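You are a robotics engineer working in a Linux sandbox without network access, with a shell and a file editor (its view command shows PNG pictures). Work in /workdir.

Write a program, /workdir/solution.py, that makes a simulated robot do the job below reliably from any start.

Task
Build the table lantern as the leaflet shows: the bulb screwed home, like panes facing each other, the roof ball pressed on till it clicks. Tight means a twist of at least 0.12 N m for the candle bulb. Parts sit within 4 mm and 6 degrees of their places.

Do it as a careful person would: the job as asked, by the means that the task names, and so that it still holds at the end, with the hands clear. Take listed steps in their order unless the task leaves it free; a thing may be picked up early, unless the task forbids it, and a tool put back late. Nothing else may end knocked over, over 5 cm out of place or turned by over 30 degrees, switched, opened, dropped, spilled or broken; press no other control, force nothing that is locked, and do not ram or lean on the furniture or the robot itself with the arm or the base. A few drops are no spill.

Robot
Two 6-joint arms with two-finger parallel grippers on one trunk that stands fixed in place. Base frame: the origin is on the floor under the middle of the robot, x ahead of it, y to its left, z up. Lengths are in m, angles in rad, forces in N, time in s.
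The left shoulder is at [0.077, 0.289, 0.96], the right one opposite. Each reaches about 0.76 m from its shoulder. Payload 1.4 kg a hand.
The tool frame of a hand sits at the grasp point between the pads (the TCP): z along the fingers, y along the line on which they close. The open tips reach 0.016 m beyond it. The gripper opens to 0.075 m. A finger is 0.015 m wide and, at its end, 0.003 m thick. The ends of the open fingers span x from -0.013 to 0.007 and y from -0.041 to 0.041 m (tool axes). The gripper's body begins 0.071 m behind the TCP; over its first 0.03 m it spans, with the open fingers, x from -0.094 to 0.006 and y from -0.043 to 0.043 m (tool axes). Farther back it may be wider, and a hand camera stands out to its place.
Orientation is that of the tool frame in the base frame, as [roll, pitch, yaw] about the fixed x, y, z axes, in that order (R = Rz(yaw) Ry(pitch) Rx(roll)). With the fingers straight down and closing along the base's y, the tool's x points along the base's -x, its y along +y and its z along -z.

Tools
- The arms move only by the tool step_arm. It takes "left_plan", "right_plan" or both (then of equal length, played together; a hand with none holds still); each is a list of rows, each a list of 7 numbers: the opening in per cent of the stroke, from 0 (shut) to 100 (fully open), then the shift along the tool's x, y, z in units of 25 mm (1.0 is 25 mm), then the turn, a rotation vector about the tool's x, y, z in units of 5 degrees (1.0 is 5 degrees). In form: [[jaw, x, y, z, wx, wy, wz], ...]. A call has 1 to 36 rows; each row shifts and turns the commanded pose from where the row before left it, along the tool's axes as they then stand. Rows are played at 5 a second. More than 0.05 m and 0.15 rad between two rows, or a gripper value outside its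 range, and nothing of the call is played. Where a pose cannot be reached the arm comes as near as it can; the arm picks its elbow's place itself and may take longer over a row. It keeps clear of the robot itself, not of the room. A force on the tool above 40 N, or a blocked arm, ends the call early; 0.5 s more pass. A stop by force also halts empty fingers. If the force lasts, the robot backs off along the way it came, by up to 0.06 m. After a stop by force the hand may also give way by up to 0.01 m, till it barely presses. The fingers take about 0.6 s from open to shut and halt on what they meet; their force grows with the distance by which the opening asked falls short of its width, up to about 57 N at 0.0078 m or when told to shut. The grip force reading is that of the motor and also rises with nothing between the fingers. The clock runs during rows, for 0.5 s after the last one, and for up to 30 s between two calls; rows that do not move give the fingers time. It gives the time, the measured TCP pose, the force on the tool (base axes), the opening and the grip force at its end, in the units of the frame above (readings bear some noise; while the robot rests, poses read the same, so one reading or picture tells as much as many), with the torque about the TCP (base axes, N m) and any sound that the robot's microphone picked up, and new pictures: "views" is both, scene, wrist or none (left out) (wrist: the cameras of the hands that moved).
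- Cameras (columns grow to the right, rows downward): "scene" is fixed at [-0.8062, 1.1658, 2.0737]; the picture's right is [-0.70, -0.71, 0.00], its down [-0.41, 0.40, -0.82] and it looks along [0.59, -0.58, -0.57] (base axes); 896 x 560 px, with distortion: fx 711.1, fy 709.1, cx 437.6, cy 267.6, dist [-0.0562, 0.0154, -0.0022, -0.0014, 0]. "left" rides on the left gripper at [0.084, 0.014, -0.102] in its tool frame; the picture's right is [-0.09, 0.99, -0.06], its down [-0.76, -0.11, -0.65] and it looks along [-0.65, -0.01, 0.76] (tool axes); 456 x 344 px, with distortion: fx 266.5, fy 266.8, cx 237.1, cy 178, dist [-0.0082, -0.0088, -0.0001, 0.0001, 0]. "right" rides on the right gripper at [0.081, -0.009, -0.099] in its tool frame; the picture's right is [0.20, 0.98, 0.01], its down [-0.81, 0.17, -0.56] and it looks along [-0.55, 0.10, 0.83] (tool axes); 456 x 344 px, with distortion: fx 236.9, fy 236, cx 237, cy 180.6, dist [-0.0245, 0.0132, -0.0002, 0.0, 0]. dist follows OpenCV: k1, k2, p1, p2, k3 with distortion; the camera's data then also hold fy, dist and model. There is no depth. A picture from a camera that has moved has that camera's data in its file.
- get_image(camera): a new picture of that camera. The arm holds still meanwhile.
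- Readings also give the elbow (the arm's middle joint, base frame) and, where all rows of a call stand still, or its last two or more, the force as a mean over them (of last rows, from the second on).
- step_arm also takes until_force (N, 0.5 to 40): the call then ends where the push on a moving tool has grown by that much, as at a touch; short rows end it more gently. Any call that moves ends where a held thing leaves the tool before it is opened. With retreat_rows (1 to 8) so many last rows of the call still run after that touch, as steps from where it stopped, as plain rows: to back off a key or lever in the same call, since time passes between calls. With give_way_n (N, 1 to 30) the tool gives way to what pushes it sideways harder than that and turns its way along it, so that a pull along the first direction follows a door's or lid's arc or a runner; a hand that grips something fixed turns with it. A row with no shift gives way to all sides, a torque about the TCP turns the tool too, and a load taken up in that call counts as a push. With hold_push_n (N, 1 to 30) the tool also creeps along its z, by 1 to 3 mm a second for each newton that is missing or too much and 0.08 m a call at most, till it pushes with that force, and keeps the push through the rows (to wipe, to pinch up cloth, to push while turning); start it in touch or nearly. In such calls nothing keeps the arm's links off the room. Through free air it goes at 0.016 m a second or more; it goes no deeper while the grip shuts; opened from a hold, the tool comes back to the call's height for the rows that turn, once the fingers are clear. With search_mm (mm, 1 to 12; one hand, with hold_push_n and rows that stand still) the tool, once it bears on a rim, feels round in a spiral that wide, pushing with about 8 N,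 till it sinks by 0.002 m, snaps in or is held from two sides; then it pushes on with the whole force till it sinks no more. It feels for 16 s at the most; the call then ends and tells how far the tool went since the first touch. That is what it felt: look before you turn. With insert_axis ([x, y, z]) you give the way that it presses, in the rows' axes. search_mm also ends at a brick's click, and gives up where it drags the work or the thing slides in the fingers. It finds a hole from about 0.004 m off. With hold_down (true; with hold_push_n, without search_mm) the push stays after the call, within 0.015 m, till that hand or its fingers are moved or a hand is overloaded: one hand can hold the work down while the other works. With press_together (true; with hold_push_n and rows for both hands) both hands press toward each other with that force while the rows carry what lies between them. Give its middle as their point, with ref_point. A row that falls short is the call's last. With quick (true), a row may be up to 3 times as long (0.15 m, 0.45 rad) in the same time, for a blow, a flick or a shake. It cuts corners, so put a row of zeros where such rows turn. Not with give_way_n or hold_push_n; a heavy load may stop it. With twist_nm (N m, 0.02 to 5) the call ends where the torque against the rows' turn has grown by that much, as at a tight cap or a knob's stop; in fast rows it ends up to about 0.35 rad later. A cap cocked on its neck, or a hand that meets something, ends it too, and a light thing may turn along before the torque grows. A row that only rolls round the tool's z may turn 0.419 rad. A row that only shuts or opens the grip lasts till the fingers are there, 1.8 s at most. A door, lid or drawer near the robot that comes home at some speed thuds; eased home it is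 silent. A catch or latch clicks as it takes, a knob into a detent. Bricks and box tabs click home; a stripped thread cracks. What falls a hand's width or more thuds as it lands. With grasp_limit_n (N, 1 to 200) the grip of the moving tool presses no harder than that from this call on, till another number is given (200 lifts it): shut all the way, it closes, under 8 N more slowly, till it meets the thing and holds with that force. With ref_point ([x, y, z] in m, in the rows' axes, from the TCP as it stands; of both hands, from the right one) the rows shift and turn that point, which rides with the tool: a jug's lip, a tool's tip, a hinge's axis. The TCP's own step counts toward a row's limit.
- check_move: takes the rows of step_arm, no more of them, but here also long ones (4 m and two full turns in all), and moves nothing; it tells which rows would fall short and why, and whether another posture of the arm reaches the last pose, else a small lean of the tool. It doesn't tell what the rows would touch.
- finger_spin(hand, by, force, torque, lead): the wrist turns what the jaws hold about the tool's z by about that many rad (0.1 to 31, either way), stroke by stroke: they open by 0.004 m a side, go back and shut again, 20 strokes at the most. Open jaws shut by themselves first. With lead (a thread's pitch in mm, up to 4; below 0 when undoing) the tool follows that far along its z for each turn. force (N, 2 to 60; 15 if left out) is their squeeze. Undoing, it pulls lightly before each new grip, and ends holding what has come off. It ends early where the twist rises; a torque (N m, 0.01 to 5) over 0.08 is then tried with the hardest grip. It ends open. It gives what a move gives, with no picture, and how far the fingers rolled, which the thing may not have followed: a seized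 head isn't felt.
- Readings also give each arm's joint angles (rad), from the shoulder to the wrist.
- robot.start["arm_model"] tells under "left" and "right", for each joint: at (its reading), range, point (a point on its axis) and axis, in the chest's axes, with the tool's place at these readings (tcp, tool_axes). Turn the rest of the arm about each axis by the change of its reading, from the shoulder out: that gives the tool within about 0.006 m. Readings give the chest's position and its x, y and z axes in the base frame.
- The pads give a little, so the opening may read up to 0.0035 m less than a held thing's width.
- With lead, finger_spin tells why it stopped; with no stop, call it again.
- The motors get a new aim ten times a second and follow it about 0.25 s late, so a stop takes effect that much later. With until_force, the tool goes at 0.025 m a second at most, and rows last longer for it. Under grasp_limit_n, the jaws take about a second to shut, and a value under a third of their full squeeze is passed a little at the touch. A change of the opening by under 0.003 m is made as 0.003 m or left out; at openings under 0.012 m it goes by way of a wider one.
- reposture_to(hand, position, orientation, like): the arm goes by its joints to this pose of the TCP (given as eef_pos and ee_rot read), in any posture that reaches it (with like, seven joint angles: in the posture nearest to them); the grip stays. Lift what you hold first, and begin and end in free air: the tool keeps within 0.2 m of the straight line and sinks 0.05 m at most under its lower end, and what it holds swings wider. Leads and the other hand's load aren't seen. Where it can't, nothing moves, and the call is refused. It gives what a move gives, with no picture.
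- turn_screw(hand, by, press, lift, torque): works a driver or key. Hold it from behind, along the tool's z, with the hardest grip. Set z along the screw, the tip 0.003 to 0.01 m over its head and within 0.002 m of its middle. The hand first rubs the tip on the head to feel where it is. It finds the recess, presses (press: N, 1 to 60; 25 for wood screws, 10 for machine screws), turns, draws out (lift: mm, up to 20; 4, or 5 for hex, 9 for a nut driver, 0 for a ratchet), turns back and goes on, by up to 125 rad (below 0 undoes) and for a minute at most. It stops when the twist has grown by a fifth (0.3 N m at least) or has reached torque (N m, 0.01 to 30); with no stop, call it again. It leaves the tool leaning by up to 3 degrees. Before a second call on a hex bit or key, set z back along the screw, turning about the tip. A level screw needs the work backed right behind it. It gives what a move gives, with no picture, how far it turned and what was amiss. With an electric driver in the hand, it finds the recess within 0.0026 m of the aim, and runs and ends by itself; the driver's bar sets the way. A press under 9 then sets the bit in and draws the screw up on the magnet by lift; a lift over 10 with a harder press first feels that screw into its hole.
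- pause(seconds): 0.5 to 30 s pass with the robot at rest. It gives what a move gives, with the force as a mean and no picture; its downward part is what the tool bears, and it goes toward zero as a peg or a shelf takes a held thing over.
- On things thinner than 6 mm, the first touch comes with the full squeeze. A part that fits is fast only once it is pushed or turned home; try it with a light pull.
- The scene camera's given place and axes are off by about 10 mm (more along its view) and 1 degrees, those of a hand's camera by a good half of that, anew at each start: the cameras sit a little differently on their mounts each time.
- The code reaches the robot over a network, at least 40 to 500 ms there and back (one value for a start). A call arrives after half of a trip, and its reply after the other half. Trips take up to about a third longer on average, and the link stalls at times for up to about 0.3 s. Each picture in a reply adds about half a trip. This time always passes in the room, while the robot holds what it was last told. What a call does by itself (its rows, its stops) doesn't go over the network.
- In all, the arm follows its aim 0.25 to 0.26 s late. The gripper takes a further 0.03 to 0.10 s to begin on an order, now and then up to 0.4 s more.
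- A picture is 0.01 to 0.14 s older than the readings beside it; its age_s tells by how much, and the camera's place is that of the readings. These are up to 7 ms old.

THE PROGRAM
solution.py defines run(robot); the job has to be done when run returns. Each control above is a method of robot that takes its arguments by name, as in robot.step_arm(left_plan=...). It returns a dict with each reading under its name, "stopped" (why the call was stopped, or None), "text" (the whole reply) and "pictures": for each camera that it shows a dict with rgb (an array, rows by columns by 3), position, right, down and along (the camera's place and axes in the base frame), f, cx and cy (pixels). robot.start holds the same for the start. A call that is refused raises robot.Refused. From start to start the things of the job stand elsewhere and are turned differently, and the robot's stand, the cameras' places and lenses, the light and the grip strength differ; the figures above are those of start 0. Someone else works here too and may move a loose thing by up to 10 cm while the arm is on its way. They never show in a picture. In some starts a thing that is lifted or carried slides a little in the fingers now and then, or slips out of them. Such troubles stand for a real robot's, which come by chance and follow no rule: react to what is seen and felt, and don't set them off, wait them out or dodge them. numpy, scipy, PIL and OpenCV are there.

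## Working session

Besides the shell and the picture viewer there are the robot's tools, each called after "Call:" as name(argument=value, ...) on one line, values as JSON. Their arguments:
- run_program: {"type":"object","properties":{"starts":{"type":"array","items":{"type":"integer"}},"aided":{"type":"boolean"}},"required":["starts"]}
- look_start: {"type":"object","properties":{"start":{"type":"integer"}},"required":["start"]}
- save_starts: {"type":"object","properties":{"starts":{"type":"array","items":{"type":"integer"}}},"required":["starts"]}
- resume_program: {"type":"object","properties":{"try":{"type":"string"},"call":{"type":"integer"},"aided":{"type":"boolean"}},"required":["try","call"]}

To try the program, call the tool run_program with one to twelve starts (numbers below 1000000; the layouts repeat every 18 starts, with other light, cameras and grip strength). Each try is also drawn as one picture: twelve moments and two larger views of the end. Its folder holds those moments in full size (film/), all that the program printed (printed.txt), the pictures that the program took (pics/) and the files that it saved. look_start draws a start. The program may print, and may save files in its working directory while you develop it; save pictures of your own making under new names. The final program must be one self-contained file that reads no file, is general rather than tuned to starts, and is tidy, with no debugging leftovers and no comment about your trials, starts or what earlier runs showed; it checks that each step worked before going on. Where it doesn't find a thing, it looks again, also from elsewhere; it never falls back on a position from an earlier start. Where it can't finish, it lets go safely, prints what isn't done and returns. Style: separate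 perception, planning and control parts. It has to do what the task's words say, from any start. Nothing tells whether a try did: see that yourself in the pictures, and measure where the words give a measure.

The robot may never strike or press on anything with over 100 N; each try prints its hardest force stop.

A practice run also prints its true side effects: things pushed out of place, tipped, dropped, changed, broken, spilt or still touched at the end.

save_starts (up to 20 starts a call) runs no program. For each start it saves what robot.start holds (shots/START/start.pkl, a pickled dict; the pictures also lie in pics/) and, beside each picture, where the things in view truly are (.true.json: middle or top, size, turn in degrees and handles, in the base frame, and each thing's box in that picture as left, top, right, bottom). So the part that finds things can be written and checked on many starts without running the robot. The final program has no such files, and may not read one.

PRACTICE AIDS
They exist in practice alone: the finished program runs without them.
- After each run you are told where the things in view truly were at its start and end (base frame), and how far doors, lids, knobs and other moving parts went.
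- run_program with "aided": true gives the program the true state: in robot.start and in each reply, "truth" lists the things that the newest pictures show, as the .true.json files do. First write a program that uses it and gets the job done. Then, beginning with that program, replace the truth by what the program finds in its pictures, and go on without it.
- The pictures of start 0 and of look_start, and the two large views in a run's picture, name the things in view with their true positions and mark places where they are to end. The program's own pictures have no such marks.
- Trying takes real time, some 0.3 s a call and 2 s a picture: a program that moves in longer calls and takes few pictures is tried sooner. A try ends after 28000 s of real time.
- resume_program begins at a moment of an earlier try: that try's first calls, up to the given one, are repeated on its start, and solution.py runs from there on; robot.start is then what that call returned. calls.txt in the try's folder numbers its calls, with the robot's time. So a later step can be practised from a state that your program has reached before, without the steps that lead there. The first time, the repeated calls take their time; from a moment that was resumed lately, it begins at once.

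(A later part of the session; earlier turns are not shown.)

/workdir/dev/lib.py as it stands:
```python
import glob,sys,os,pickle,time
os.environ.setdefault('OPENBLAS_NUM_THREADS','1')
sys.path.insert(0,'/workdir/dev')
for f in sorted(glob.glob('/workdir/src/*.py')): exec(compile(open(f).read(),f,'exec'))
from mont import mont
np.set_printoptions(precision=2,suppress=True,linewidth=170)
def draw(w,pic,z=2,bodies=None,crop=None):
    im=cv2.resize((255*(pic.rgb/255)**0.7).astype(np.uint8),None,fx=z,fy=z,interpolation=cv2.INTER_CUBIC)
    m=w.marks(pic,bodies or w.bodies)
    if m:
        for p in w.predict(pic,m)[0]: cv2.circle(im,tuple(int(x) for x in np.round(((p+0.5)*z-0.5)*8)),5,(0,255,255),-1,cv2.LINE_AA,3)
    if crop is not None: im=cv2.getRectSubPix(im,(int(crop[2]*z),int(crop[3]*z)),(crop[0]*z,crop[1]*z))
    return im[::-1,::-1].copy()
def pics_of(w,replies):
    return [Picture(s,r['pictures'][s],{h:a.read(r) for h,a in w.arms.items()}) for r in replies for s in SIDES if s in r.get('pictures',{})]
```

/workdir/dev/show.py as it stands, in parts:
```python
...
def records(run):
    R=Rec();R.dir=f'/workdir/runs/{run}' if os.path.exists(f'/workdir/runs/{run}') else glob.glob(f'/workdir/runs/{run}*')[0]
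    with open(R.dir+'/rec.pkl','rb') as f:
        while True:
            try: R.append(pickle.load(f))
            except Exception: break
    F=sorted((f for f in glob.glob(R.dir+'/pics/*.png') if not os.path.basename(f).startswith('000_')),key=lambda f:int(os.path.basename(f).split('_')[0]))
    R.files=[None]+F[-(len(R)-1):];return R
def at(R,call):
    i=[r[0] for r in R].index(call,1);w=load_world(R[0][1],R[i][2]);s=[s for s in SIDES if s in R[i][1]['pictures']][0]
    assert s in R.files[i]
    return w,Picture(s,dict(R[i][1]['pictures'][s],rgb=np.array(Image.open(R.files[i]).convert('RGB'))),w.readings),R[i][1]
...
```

```bash
cd /workdir; python dev/sum.py 028 0 2 4 5 6 8 | sed -e 's/{[0-9]*: ball did not click}//g'; grep -h '!!' runs/028_*/log.txt | sed -e 's/.*!!//' -e 's/[0-9.-]\+/N/g' | cut -c1-150 | sort | uniq -c
```

```text
start0 |0@0 |1@23 frL30 >pl plL0 >ta frR25 >ta |2@85 buL9 <91: left hand out of reach, approached as far as the arm can: row 5 (row 5> >plx1 buL1 |3@176 poL7 >plx1 |4@207 poL7 >plx2 |5@243 poL7 >plx2 |6@280 poL7 >plx1 |7@313 paR23 >plx1 |8@342 paR30 >plx1 {366: pane jams on its way in} >plx1 |9@384 paR23 >plx1 |10@416 paR38 >plx1 |11@452 frL25 >plx1 |12@483 roR20 >plx1 |13@513 LOST:ball@517 baR23 >ta LOST:ball@547 baR17 >rox1 baL5 <593: heard: snap>  baL5  baL6  baL6  baL6  baL6  baL6  |14@670 END@672
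start2 |0@0 |1@24 frR30 >pl plR20 >ta frR30 >ta |2@83 buL10 >plx1 buR1 |3@185 poL15 >plx1 |4@222 poR22 >plx1 |5@257 poL15 >plx2 |6@294 poL22 >pl {315: post's grooves face another way} >pox1 poL15 >plx2 |7@368 paR15 >plx1 |8@399 paR30 >plx1 |9@432 paR30 >plx1 |10@464 paR15 >plx4 {506: pane does not sit where it should} paR31 >plx2 {536: pane does not sit where it should} paL23 >plx1 |11@565 frR10 {570: frame is no longer where it was} LOST:frame@572 frR34 >plx1 |12@604 roR20 >plx1 |13@636 LOST:ball@640 baL4 >ta LOST:ball@665 baL12 >rox1 baR9 <712: heard: snap>  baR9  baR8  baR8  baR8  baR7  baR7  |14@798 END@800
start4 |0@0 |1@24 frR30 >pl plL20 >ta frR35 >ta |2@96 buL1 >plx1 buL1 |3@171 poL7 >plx1 |4@198 poL7 >plx1 |5@229 poL7 >plx1 |6@258 poL15 >plx1 |7@290 paR23 >plx1 |8@328 paR30 >plx1 {365: pane does not sit where it should} paL29 >plx2 |9@398 paR30 LOST:roof@406 >plx3 {434: pane jams on its way in} >plx1 {457: pane jams on its way in} >plx1 |10@475 paR30 >plx2 {507: pane jams on its way in} >plx3 {527: pane jams on its way in} >plx1 {539: pane jams on its way in} >plx3 |11@565 frR29 >plx1 |12@601 roR20 >plx1 |13@634 LOST:ball@638 {643: neither arm can bring ball to its place} {650: neither arm can bring ball to its place} baR16 >ta LOST:ball@683 baR32 >ro {744: ball does not go in} >rox1 baL10 <772: heard: snap>  baL8  baL8  baL8  |14@809 END@811
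start5 |0@0 |1@23 frR30 >pl plR0 >ta frR35 >ta |2@81 buR1 >plx2 buR2 |3@167 poL15 >plx1 |4@201 poL7 >plx3 |5@240 poL7 >plx1 |6@270 poR15 >plx1 |7@301 paR23 >plx1 |8@332 paR30 >plx1 |9@361 paR23 >plx2 |10@397 paR23 >plx1 |11@430 frR25 >plx1 |12@464 roR10 >plx1 |13@497 LOST:ball@503 baR18 >ta LOST:ball@532 baR26 >rox1 baR11 <576: heard: snap>  baR1  baR0  baR10  baR1  baR1  baR10  |14@654 END@656
start6 |0@0 |1@23 frL30 >pl plL0 >ta frL30 >ta |2@82 buL10 >plx1 buL1 |3@173 poL7 >plx1 |4@203 poL7 >pl {219: there is no free way for right arm} >plx1 |5@235 poL7 >plx1 |6@267 poL15 >plx1 |7@300 paR23 >plx2 |8@338 paL60 >pax1 <366: left hand out of reach, approached as far as the arm can: row 1 (row 1> paR37 >plx2 |9@406 paR23 >plx1 |10@441 paR30 >plx1 |11@478 frL30 >plx1 |12@510 roR20 >plx1 |13@540 LOST:ball@544 baR34 >ta LOST:ball@582 baR17 >rox1 baL9 <637: heard: snap>  baL9  baL9  baL8  baL7  baL6  baL6  |14@734 END@736
start8 |0@0 |1@23 frR30 >pl plR0 >ta frR35 >ta |2@77 buR10 >plx1 buR0 |3@166 poR7 >plx2 LOST:post rack@200 |4@201 poR7 >plx1 |5@241 poR7 >plx1 |6@270 poR7 >plx1 |7@302 paR15 >plx1 |8@336 paR23 >plx1 |9@373 paR30 >plx1 |10@405 paR37 >pl <424: left hand out of reach, approached as far as the arm can: row 22 (row > {424: left arm was stopped on its way: None} >plx1 |11@443 frR10 >pl LOST:plinth@469x1 |12@476 LOST:pane rack@483 roR14 >plx1 |13@521 LOST:ball@526 baR36 >rox3 baR10 <578: heard: snap>  baR9  baR9  baR8  baR8  baR8  baR8  |14@650 END@651
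      6 heard: snap
      1 left hand out of reach, approached as far as the arm can: row N (row N: the arm can't take that pose from this posture; short by N m and N rad)
      1 left hand out of reach, approached as far as the arm can: row N (row N: the arm would meet the other arm; short by N m and N rad)
      1 left hand out of reach, approached as far as the arm can: row N (row N: the arm would meet the robot's body; short by N m and N rad)
      1 stopped in row N (left hand): the held thing left the tool; the commanded pose is now the measured one
      7 stopped in row N (left hand): the torque grew by the amount asked; the commanded pose is now the measured one
      1 stopped in row N (right hand): the held thing left the tool; the commanded pose is now the measured one
     10 stopped in row N (right hand): the torque grew by the amount asked; the commanded pose is now the measured one
```

```bash
cd /workdir && cat > dev/l.sh <<'EOF'
#!/bin/sh
# l.sh run from to : compact log lines
awk -v a=$2 -v b=$3 '{n=substr($1,2)+0} n>=a&&n<=b' /workdir/runs/$1/log.txt | sed -e 's/ \[[-0-9., ]*\] w/ w/' -e "s/{'grasp_limit_n': \([0-9]*\)}/J\1/" -e 's/  */ /g' -e 's/\. / /g' -e 's/-0 /0 /g' -e 's/, /,/g' | cut -c1-${W:-150}
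EOF
chmod +x dev/l.sh; n=$(grep 'PLACE ball on roof' runs/028_start5/log.txt | head -1 | sed -e 's/\[\([0-9]*\)\].*/\1/'); dev/l.sh 028_start5 $n $((n+40))
```

```text
[548] look r scen 0.88/42 ball 0.75/19 d[-0.3 -0.1 -0.4 -0.4 0.7 0.1]
[548] in hand [ 0.1 0 -2.2 0.2 0.5 -0.4]
[548] PLACE ball on roof [319.4 -52.9 937.1 0.4 0.6 82.1]
[549]  r 33 t1364 [ 391 -155.1 1025.2] [-0.6,-0.2,-0.2] w17.0 52.9
[550]  r 32 t1371 [317.9 -74.7 979.5] [0.5,0.2,1.7] w17.0 52.3
[551] look r scen 0.93/89 ball 0.88/20 d[-0.3 0.1 0 0.3 -0.3 0 ]
[551] in hand [ 0.4 0 -2.5 0 0.3 -0.1]
[552]  l 26 t1377 [ 394.7 193.7 1012.2] [2.5,0.1,0.8] w3.5 0.1
[553]  l 26 t1383 [ 275.9 -7.9 1015.6] [0.5,-3.5,1.0] w3.5 0.1
[554] look l scen 0.78/163 ball 0.69/15 d[ 1.7 0 0.2 0.2 -2.2 -0.2]
[555]  r 12 t1386 [316.1 -74.8 969.7] [3.8,-0.4,1.2] w17.0 52.9
[556] look l scen 0.80/166 ball 0.79/14 d[-0.1 0 0 -0.1 0.2 0.1]
[557] look r scen 0.93/118 ball 0.77/17 d[ 0.1 0 0 0.2 -0.3 -0.2]
[557] POKE
[558]  r 15 t1390 [317.9 -74.2 958.8] [3.0,0.2,0.7] w17.0 52.9
[558] threaded [ 0.2 -0.1 -4.7 -1.2 -0.1 -1.4] 
[559]  r 6 t1392 [319.4 -73.1 957 ] [-3.2,-0.9,1.4] w17.0 52.9
[559] lowered [ 1.9 -1 1.8 -0.6 -1.3 0.2]
[560]  r 5 t1394 [319.5 -72.9 957.3] [1.0,-0.3,0.9] w17.0 53.8
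[561]  r 3 J200 t1395 [319.7 -72.7 957.4] [1.4,0.3,1.8] w29.0 0.0
[562]  r 5 t1396 [312.7 -98.1 971.6] [-0.4,1.4,-2.0] w29.0 0.0
[563] look r scen 0.90/122 ball 0.66/25 d[-0.1 0.9 0 0.1 -0.1 0.1]
[564] look l scen 0.81/158 ball 0.67/25 d[-1.3 0.1 0.3 0.2 0.3 -0.2]
[564] SITS ball True [ 0.8 -0.1 2.5 -0.5 -1.2 0.3] TRUTH [0.315,-0.061,0.955] est-true [ 5 9 -2.] yaw -117.0 tilt 0
[564] REACH ball right cost 1.2 [ -1.7 1.7 22.4 65.3 157.7 -5.7] tilt 11 w 18.5
[565]  l 26 t1403 [ 393.6 191.9 1012.4] [-5.1,2.5,-3.5] w3.5 0.0
[566]  l 26 t1409 [ 349.2 394 1035.1] [-2.2,-2.3,-2.7] w3.5 0.0
[567]  r 25 t1415 [ 317.3 -85.8 1017.2] [-0.9,-2.3,-1.9] w36.1 0.0
[568]  r 25 t1420 [311.5 -74.1 994.6] [4.5,2.4,2.4] w36.1 0.1
[569] look r scen 0.86/275 ball 0.68/30 d[-0.1 -0.1 0 0.1 0.1 -0.1]
[570]  r 5 t1422 [315.8 -70.2 965.5] [0.5,-0.4,2.2] w36.1 0.0
[571] look r scen 0.87/264 ball 0.69/39 d[-0.1 0 0.1 0 0.3 0 ]
[572]  r 5 t1424 [315.8 -70.7 960.3] [-1.7,-1.4,-0.4] w36.1 0.0
[573]  r 5 t1425 [315.4 -71.5 960.8] [-0.4,-2.0,-1.5] w36.1 0.0
[574]  r 5 t1427 [316.4 -70.2 962.7] [1.2,-0.1,-1.7] w36.1 0.0
[574] grasp err [ 0.4 0.5 2.1 -0.1 0 0 ] TRUTH [0.315,-0.061,0.955] est-true [ 5 9 -2.] yaw -117.0 tilt 0
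[575]  r 3 J200 t1428 [316.8 -70.3 963.7] [2.0,1.9,-0.7] w17.3 53.0
[576]  r 15 t1432 [316.3 -72.2 956.8] [-1.2,-0.9,23.3] w17.3 53.0 !!heard: snap
[577]  r 12 t1435 [317.3 -70.9 962.1] [0.3,0.0,-0.1] w17.3 53.1
[578]  r 3 J200 t1436 [317 -71.4 962.1] [-0.1,-1.0,-1.9] w30.1 0.0
[579]  r 5 t1438 [312.5 -75.7 990.4] [0.4,0.9,-2.8] w30.1 0.0
[580] look r scen 0.87/273 ball 0.85/31 d[-0.4 -0.1 -0.6 -0.1 0.1 0 ]
[580] SETBACK the ball did not click
[580] REACH ball right cost 1.6 [ -0.4 -1.4 22.8 -109.6 142.8 0 ] tilt 1 w 18.5
[581]  r 24 t1444 [ 321.5 -92.1 1013.6] [6.4,4.1,3.2] w36.1 0.0
[582]  r 24 t1449 [321.1 -67.6 994.4] [-3.4,-2.5,-3.1] w36.1 0.0
[583] look r scen 0.88/275 ball 0.72/27 d[-0.2 0.1 0.2 0 0.2 0 ]
[584]  r 5 t1451 [321.4 -69.3 966.1] [0.1,0.0,-0.1] w36.1 0.1
[585] look r scen 0.89/311 ball 0.74/36 d[0 0 0 -0.1 0.2 0 ]
[586]  r 5 t1453 [320.6 -69 960.4] [-0.3,-0.1,1.3] w36.1 0.1
[587]  r 5 t1454 [321 -67.7 960.2] [-0.4,-1.7,-0.7] w36.1 0.0
[588]  r 5 t1456 [320.8 -68 960.3] [-1.1,-1.6,-2.2] w36.1 0.0
```

```bash
cd /workdir && python dev/sum.py 028 1 3 7 9 10 12 | sed -e 's/\({[0-9]*: [^}]*}\)\( \1\)\+/\1*/g' | cut -c1-900; W=130 dev/l.sh 028_start1 52 75
```

```text
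start1 |0@0 |1@23 frR30 >pl plR0 >ta frR35 {72: neither arm can bring frame to its place} |2@72 buL0 >plx1 buR1 |3@153 poL14 >plx1 |4@179 poL7 >plx1 |5@209 poL7 >plx1 |6@240 poR15 >pl {255: right arm cannot get to its goal} >pl {255: right arm cannot get to its goal} >pl {255: right arm cannot get to its goal} >pl {255: right arm cannot get to its goal} >pl {255: right arm cannot get to its goal} >pl {255: right arm cannot get to its goal} >pl {255: right arm cannot get to its goal} |14@255 {255: neither arm can bring frame to its place}* END@255
start3 |0@0 |1@24 frR30 >pl plL30 >ta frR25 >ta |2@88 buL0 >plx1 buR1 {116: right arm cannot get to its goal} buR1 {116: right arm cannot get to its goal} buR1 {116: right arm cannot get to its goal} buR1 {116: right arm cannot get to its goal} buR1 {116: right arm cannot get to its goal} buR1 {116: right arm cannot get to its goal} buR1 {116: right arm cannot get to its goal} |14@116 END@117
start7 |0@0 |1@23 frR30 >pl plL20 >ta frR35 >ta |2@86 buL11 >plx1 buR1 |3@187 poL14 >plx1 |4@219 poL7 >plx1 |5@254 poL14 >plx1 |6@287 poL14 >plx1 |7@324 paR23 >plx1 |8@353 paR23 >plx1 |9@385 paR15 >plx2 |10@420 paR23 >plx6 {462: pane jams on its way in} >pl {505: pane does not go in} >plx8 {546: pane jams on its way in} >pl {589: pane does not go in} >plx6 {622: pane jams on its way in} >plx6 {654: pane jams on its way in} >pl {696: pane does not go in} |14@697 >pax1 {714: pane does not sit where it should} END@717
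start9 |0@0 |1@24 frL35 >pl plR30 >ta {68: plinth does not go all way down} >ta {79: plinth does not sit where it should} LOST:plinth@83 {131: plinth was not found} {181: plinth was not found} {231: plinth was not found} {281: plinth was not found} {331: plinth was not found} |14@331 END@331
start10 |0@0 |1@24 frR30 >pl plL30 >ta frR35 >ta |2@90 buL0 >plx1 buL0 <178: stopped in row 19 (left hand): the held thing left the tool; the comma> |3@184 poL15 >plx1 |4@213 poL22 >plx1 |5@245 poL30 >plx1 poL0 |6@292 poL37 >plx1 poL7 |7@341 paR22 >plx1 {365: pane does not go all way down} >plx1 {379: pane does not go all way down} >plx1 {393: pane does not go all way down} >plx1 {407: pane does not go all way down} >plx1 {421: pane does not go all way down} >plx1 {435: pane does not go all way down} >plx1 {447: pane jams on its way in} |14@448 >pax2 {465: pane does not go all way down} >pax1 {479: pane does not go all way down} >pax1 {493: pane does not go all way down} >pax1 {507: pane does not go all way down} >pax1 {521: pane does not go all way down} >pax2 {539: pane does not go all way down} >pax4 {564: pane does not go all way down} END@565
start12 |0@0 {45: not all of kit was found} {89: not all of kit was found} {133: not all of kit was found} {177: not all of kit was found} {221: not all of kit was found} {265: not all of kit was found} |1@309 frR35 >pl plR0 >ta {352: plinth does not sit where it should} LOST:plinth@354 plR1 <391: stopped in row 6 (right hand): the held thing left the tool; the comma> {392: plinth slipped out of fingers} LOST:plinth@394 {444: plinth was not found} plR1 >ta frR30 LOST:plinth@482 >ta {485: something has been moved where frame is to g} |2@494 buL21 >plx1 buR1 {524: right arm cannot get to its goal} buR1 {524: right arm cannot get to its goal}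 buR1 {524: right arm cannot get to its goal} buR1 {524: right arm cannot get to its goal} buR1 {524: right arm cannot get to its goal} buR1 {524: right arm cannot get to its goal} buR1 {524: right arm cannot get to its goal} |14@524 >ta {532: frame doe
[52]  r 6 t172 [ 521.7 -113.7 801.1] [-0.4,-0.8,-11.9] w31.4 60.1
[53]  r 6 t174 [ 525.1 -111.3 804.3] [10.6,6.0,-12.8] w31.4 59.8
[54]  r 5 t176 [ 523.5 -111.3 802.3] [5.6,2.7,-11.9] w31.4 60.0
[55] look r scen 0.79/40 plinth 0.60/405 d[-0.2 0.8 -0.3 0.7 0.2 0.3]
[55] in hand [-1 0.1 0.8 -0.2 -0.7 -0.3]
[55] PLACE plinth on table [312.3 -37.6 741.1 0.3 0.3 0 ]
[56]  r 33 t184 [323.6 -42.5 815.3] [0.1,1.5,-11.0] w31.4 60.3
[57] look r scen 0.93/160 plinth 0.62/398 d[ 0.1 -1.8 0 0.1 -0.1 -0.2]
[57] in hand [ 0.9 0.1 0.8 -0.1 -0.8 -0.2]
[58]  r 7 t186 [323.7 -41 800.7] [-0.3,-2.7,-7.3] w31.4 60.0
[59]  r 6 t188 [323.8 -40.5 800.3] [1.3,-0.8,-3.5] w31.4 59.6
[59] lowered [ 3.7 -0.2 2.4 0 -0.8 -0.1]
[60]  r 5 t190 [323.6 -40.6 799.3] [1.7,-0.7,-2.1] w31.4 59.9
[61]  r 3 J200 t191 [323.6 -40.6 799.3] [0.2,-0.8,-0.5] w43.3 0.1
[62]  r 5 t193 [322.8 -42.6 831 ] [0.6,0.2,-1.7] w43.3 0.1
[63] look r scen 0.96/172 plinth 0.70/450 d[ 0.9 1.2 0 0 0 -1.3]
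[63] SITS plinth True [ 3.9 1 0 0 0 -1.3] TRUTH [0.32,-0.045,0.767] est-true [-4 8 4.] yaw 179.0 tilt 0
[63] REACH frame right cost 1.6 [ -15.2 55 20.1 -171.7 0 54.1] tilt 35 w 28.4
[64]  r 32 t201 [378.1 -51.7 825.3] [0.4,0.8,2.4] w46.4 0.0
[65] look r scen 0.83/387 frame 0.91/237 d[ 0.8 0.2 -0.6 0.1 0.4 0.1]
[66]  r 6 t203 [378.1 -31.9 791.4] [-3.0,-2.5,1.7] w46.4 0.1
[67] look r scen 0.76/341 frame 0.79/191 d[-0.2 -0.1 0 0.1 0.1 0 ]
[68]  r 5 t205 [379 -29.4 791.3] [-3.1,-2.2,1.2] w46.4 0.1
[68] grasp err [ 0.3 0.6 0.6 -0.1 -0.1 0.1] TRUTH [0.32,-0.048,0.775] est-true [-4 10 4.] yaw 87.0 tilt 0
[69]  r 3 J200 t206 [379.2 -28.7 792.1] [-2.4,-3.3,-0.3] w27.4 60.3
[70]  r 4 t208 [381.3 -28.6 792.9] [11.0,0.9,-2.7] w29.3 61.1
[71]  r 6 t209 [381.4 -29.6 802.7] [0.2,-0.3,-3.5] w27.9 59.8
[72] look r scen 0.64/332 frame 0.83/203 d[-6.1 -0.5 8.3 -0.1 0.9 -1.6]
[72] in hand [-7.6 0.1 -4.8 0.8 -0.9 1.3]
[72] SETBACK neither arm can bring the frame to its place
[72] STEP 2 screwing the bulb home cpu 42
[72] REACH bulb left cost 0.6 [ 0 0 50.8 155.9 90 0 ] tilt 0 w 34.5
[73]  r 22 t217 [ 424.1 -178.4 930 ] [-0.6,0.8,-3.3] w27.9 59.7
[74]  r 22 t222 [ 333.3 -410.5 1034.8] [-0.7,0.8,-3.2] w27.9 60.4
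[75]  l 23 t228 [347.3 231.7 953.3] [1.2,0.4,2.3] w52.4 0.1
```

```bash
cd /workdir/dev && python show.py 028_start1 2 0.7 67 72b 72 72r && python - <<'EOF'
from show import *
R=records('028_start1')
for c in (67,72):
    print([t for t in at(R,c)[2]['truth'] if t['name'] in('top frame','lantern plinth')])
EOF
```

```text
[{'name': 'lantern plinth', 'centre': [0.32, -0.045, 0.767], 'size': [0.151, 0.151, 0.061], 'yaw': 179.0, 'tilt': 0, 'foot_top_z': [0.736, 0.797]}, {'name': 'top frame', 'centre': [0.32, -0.048, 0.775], 'size': [0.139, 0.139, 0.013], 'yaw': 87.0, 'tilt': 0, 'foot_top_z': [0.769, 0.782]}]
[{'name': 'lantern plinth', 'centre': [0.312, -0.05, 0.767], 'size': [0.151, 0.151, 0.061], 'yaw': 177.0, 'tilt': 0, 'foot_top_z': [0.736, 0.797]}, {'name': 'top frame', 'centre': [0.322, -0.043, 0.794], 'size': [0.139, 0.139, 0.013], 'yaw': 86.0, 'tilt': 1, 'foot_top_z': [0.785, 0.802]}]
```

View /workdir/dev/a.png

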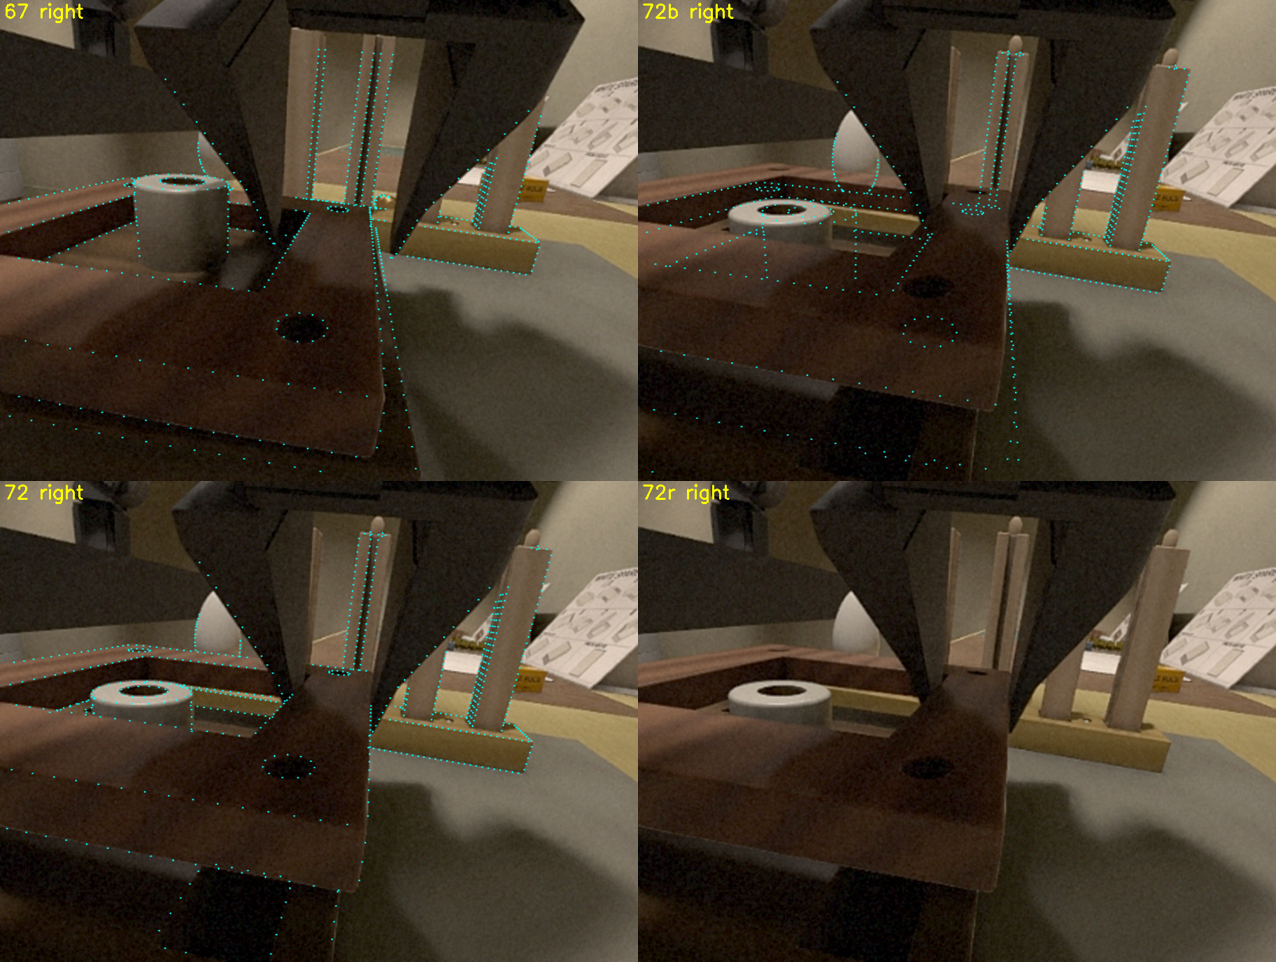

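```bash
cd /workdir; wc -l src/*; cat src/40_control.py
```

```text
   191 src/00_geometry.py
   244 src/10_shapes.py
   434 src/20_perception.py
   331 src/25_search.py
   516 src/30_planning.py
   148 src/40_control.py
   318 src/45_handling.py
   147 src/50_job.py
  2329 total


# ==================================================================================================
# Control
# ==================================================================================================

class Drive:
    """Moves the arms. Aims lead the wanted joint angles by the lag that friction and loads cause."""

    LAG = np.array([3, 8, 5, 3, 4, 4]) * 1e-3
    STIFFNESS = np.array([80, 80, 80, 12, 10, 10])
    PARKED = np.array([-0.35, 0, 1.6, 1.25, 1.57, 0])

    def __init__(self, robot, world):
        self.robot, self.world, self.reply = robot, world, robot.start
        self.aims = {side: arm.joints for side, arm in world.arms.items()}
        self.jaws = {side: arm.width for side, arm in world.arms.items()}
        self.drift = {side: np.zeros(6) for side in SIDES}
        self.loads = {side: 0.0 for side in SIDES}
        self.clicks = 0

    def take(self, reply):
        self.reply = reply
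        self.clicks += "click" in reply["text"].lower()
        self.world.take_readings({side: arm.read(reply) for side, arm in self.world.arms.items()})

    def picture(self, side):
        return Picture(side, self.robot.get_image(camera=side)["pictures"][side], self.world.readings)

    def tool(self, side):
        return self.world.pose(self.world.arms[side].hand)

    def posture(self, side, pose):
        arm = self.world.arms[side]
        return arm.kinematics.inverse(pose @ invert(arm.hand.local))

    def bias(self, side, joints, push=0.0):
        """How far the aim has to lie beyond a posture to bear the load and to push down."""
        kinematics = self.world.arms[side].kinematics
        levers = kinematics.jacobian(joints, kinematics.forward(joints)[:3, 3])[2]
        return self.drift[side] + levers * (self.loads[side] - push) / self.STIFFNESS

    def lead(self, side):
        joints = self.world.arms[side].joints
        return self.aims[side] - self.bias(side, joints) - joints

    def send(self, side, aims, **options):
        """Plays joint aims as rows; tells whether all of them were played."""
        arm = self.world.arms[side]
        jaw = float(np.clip(100 * self.jaws[side] / STROKE, 0, 100))
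        if not np.isfinite(aims).all():
            raise Setback("the %s arm is at the end of its reach" % side)
        aims = np.clip(aims, arm.kinematics.low + 0.005, arm.kinematics.high - 0.005)
        for chunk in np.array_split(aims, (len(aims) - 1) // 36 + 1):
            poses = arm.kinematics.forward(np.r_[[self.aims[side]], chunk])
            steps = [to_vector(invert(a) @ b) for a, b in zip(poses, poses[1:])]
            rows = [[jaw] + (step / np.repeat([25 * MM, 5 * DEG], 3)).tolist() for step in steps]
            self.take(self.robot.step_arm(**{side + "_plan": rows}, **options))
            self.aims[side] = chunk[-1]
            if self.reply["stopped"] or "out of reach" in self.reply["text"]:
                self.aims[side], self.drift[side] = arm.joints, np.zeros(6)
                return False
        return True

    def follow(self, side, way, **options):
        """Moves through true joint angles, one row each."""
        arm = self.world.arms[side]
        last, lead, aims = arm.joints, self.lead(side), []
        for reading in map(arm.reading_for, way):
            move = reading - last
            wanted = np.sign(move) * self.LAG
            rate = np.where((wanted - lead) * move > 0, self.LAG / 0.8e-3, 0.5)
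            lead = lead + np.clip(wanted - lead, -rate * abs(move), rate * abs(move))
            aims.append(reading + lead + self.bias(side, reading))
            last = reading
        aims[:0] = np.linspace(self.aims[side], aims[0], 5 if len(aims) < 3 else 3)[1:-1]
        return self.send(side, np.array(aims + aims[-1:]), **options)

    def glide(self, side, goal, speed=0.06, **options):
        """Moves the tool in a straight line."""
        way = self.posture(side, straight(self.tool(side), goal, speed / 5, 0.08))
        if self.world.arms[side].room(way[-1]) < -0.01 or not np.isfinite(way).all():
            raise Setback("the %s arm is at the end of its reach" % side)
        return self.follow(side, way, **options)

    def settle(self, side, goal, tolerance):
        """Glides to a pose, again and again till the tool is near enough."""
        for _ in range(4):
            if norm((self.tool(side) - goal)[:3, 3]) > tolerance:
                self.glide(side, goal)

    def travel(self, side, goal):
        """Moves the tool to a pose by a free way."""
        arm = self.world.arms[side]
        waypoints = np.array(Space(self.world, side).route(arm.true_joints(), self.posture(side, goal)))
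        way = []
        for start, end in zip(waypoints, waypoints[1:]):
            count = int(max(joint_distance(start, end) / 0.018, abs(end - start).max() / 0.06)) + 3
            while True:
                shares = (1 - np.cos(np.linspace(0, np.pi, count))) / 4 + np.linspace(0, 0.5, count)
                leg = start + np.outer(shares, end - start)
                poses = arm.kinematics.forward(leg)
                steps = np.array([to_vector(step) for step in invert(poses[:-1]) @ poses[1:]])
                if (norm(steps.reshape(-1, 2, 3), axis=2) < (0.033, 0.11)).all():
                    break
                count += 2
            way += list(leg[1:])
        if not self.follow(side, way):
            raise Setback("the %s arm was stopped on its way: %s" % (side, self.reply["stopped"]))
        self.note_drift(side)

    def note_drift(self, side):
        """In free air, a lag beyond what friction explains comes from a load or from a stray aim."""
        lead = self.lead(side)
        self.drift[side] = self.drift[side] + lead - np.clip(lead, -1.8 * self.LAG, 1.8 * self.LAG)

    def hoist(self, side, goal):
        """Lifts the tool to a pose, allowing for more weight as long as it stays below."""
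        for _ in range(3):
            self.glide(side, goal, 0.04)
            short = (goal - self.tool(side))[2, 3]
            if short < 4 * MM:
                return
            self.loads[side] += min(150 * short, 1.5)

    def park(self, side):
        arm = self.world.arms[side]
        if joint_distance(arm.true_joints(), self.PARKED) > 0.04:
            self.travel(side, arm.kinematics.forward(self.PARKED))

    def push(self, side, force):
        """Pushes straight down from where the tool is; with no force, the arm relaxes there."""
        joints = self.world.arms[side].joints
        for share in (1, 0) if force else (0,):
            aim = joints + self.bias(side, joints, share * force)
            ramp = np.linspace(self.aims[side], aim, int(joint_distance(self.aims[side], aim) / 0.008) + 4)
            if not self.send(side, np.r_[ramp[1:], [aim] * (1 + 2 * share)]):
                break

    def bear(self, side, load):
        """Takes up a weight, or gives it up."""
        self.loads[side] = load
        self.push(side, 0)

    def set_jaws(self, side, width, force=200):
        self.jaws[side] = width
        self.send(side, np.array([self.aims[side]] * 3), grasp_limit_n=force)
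        return self.world.arms[side].width
```

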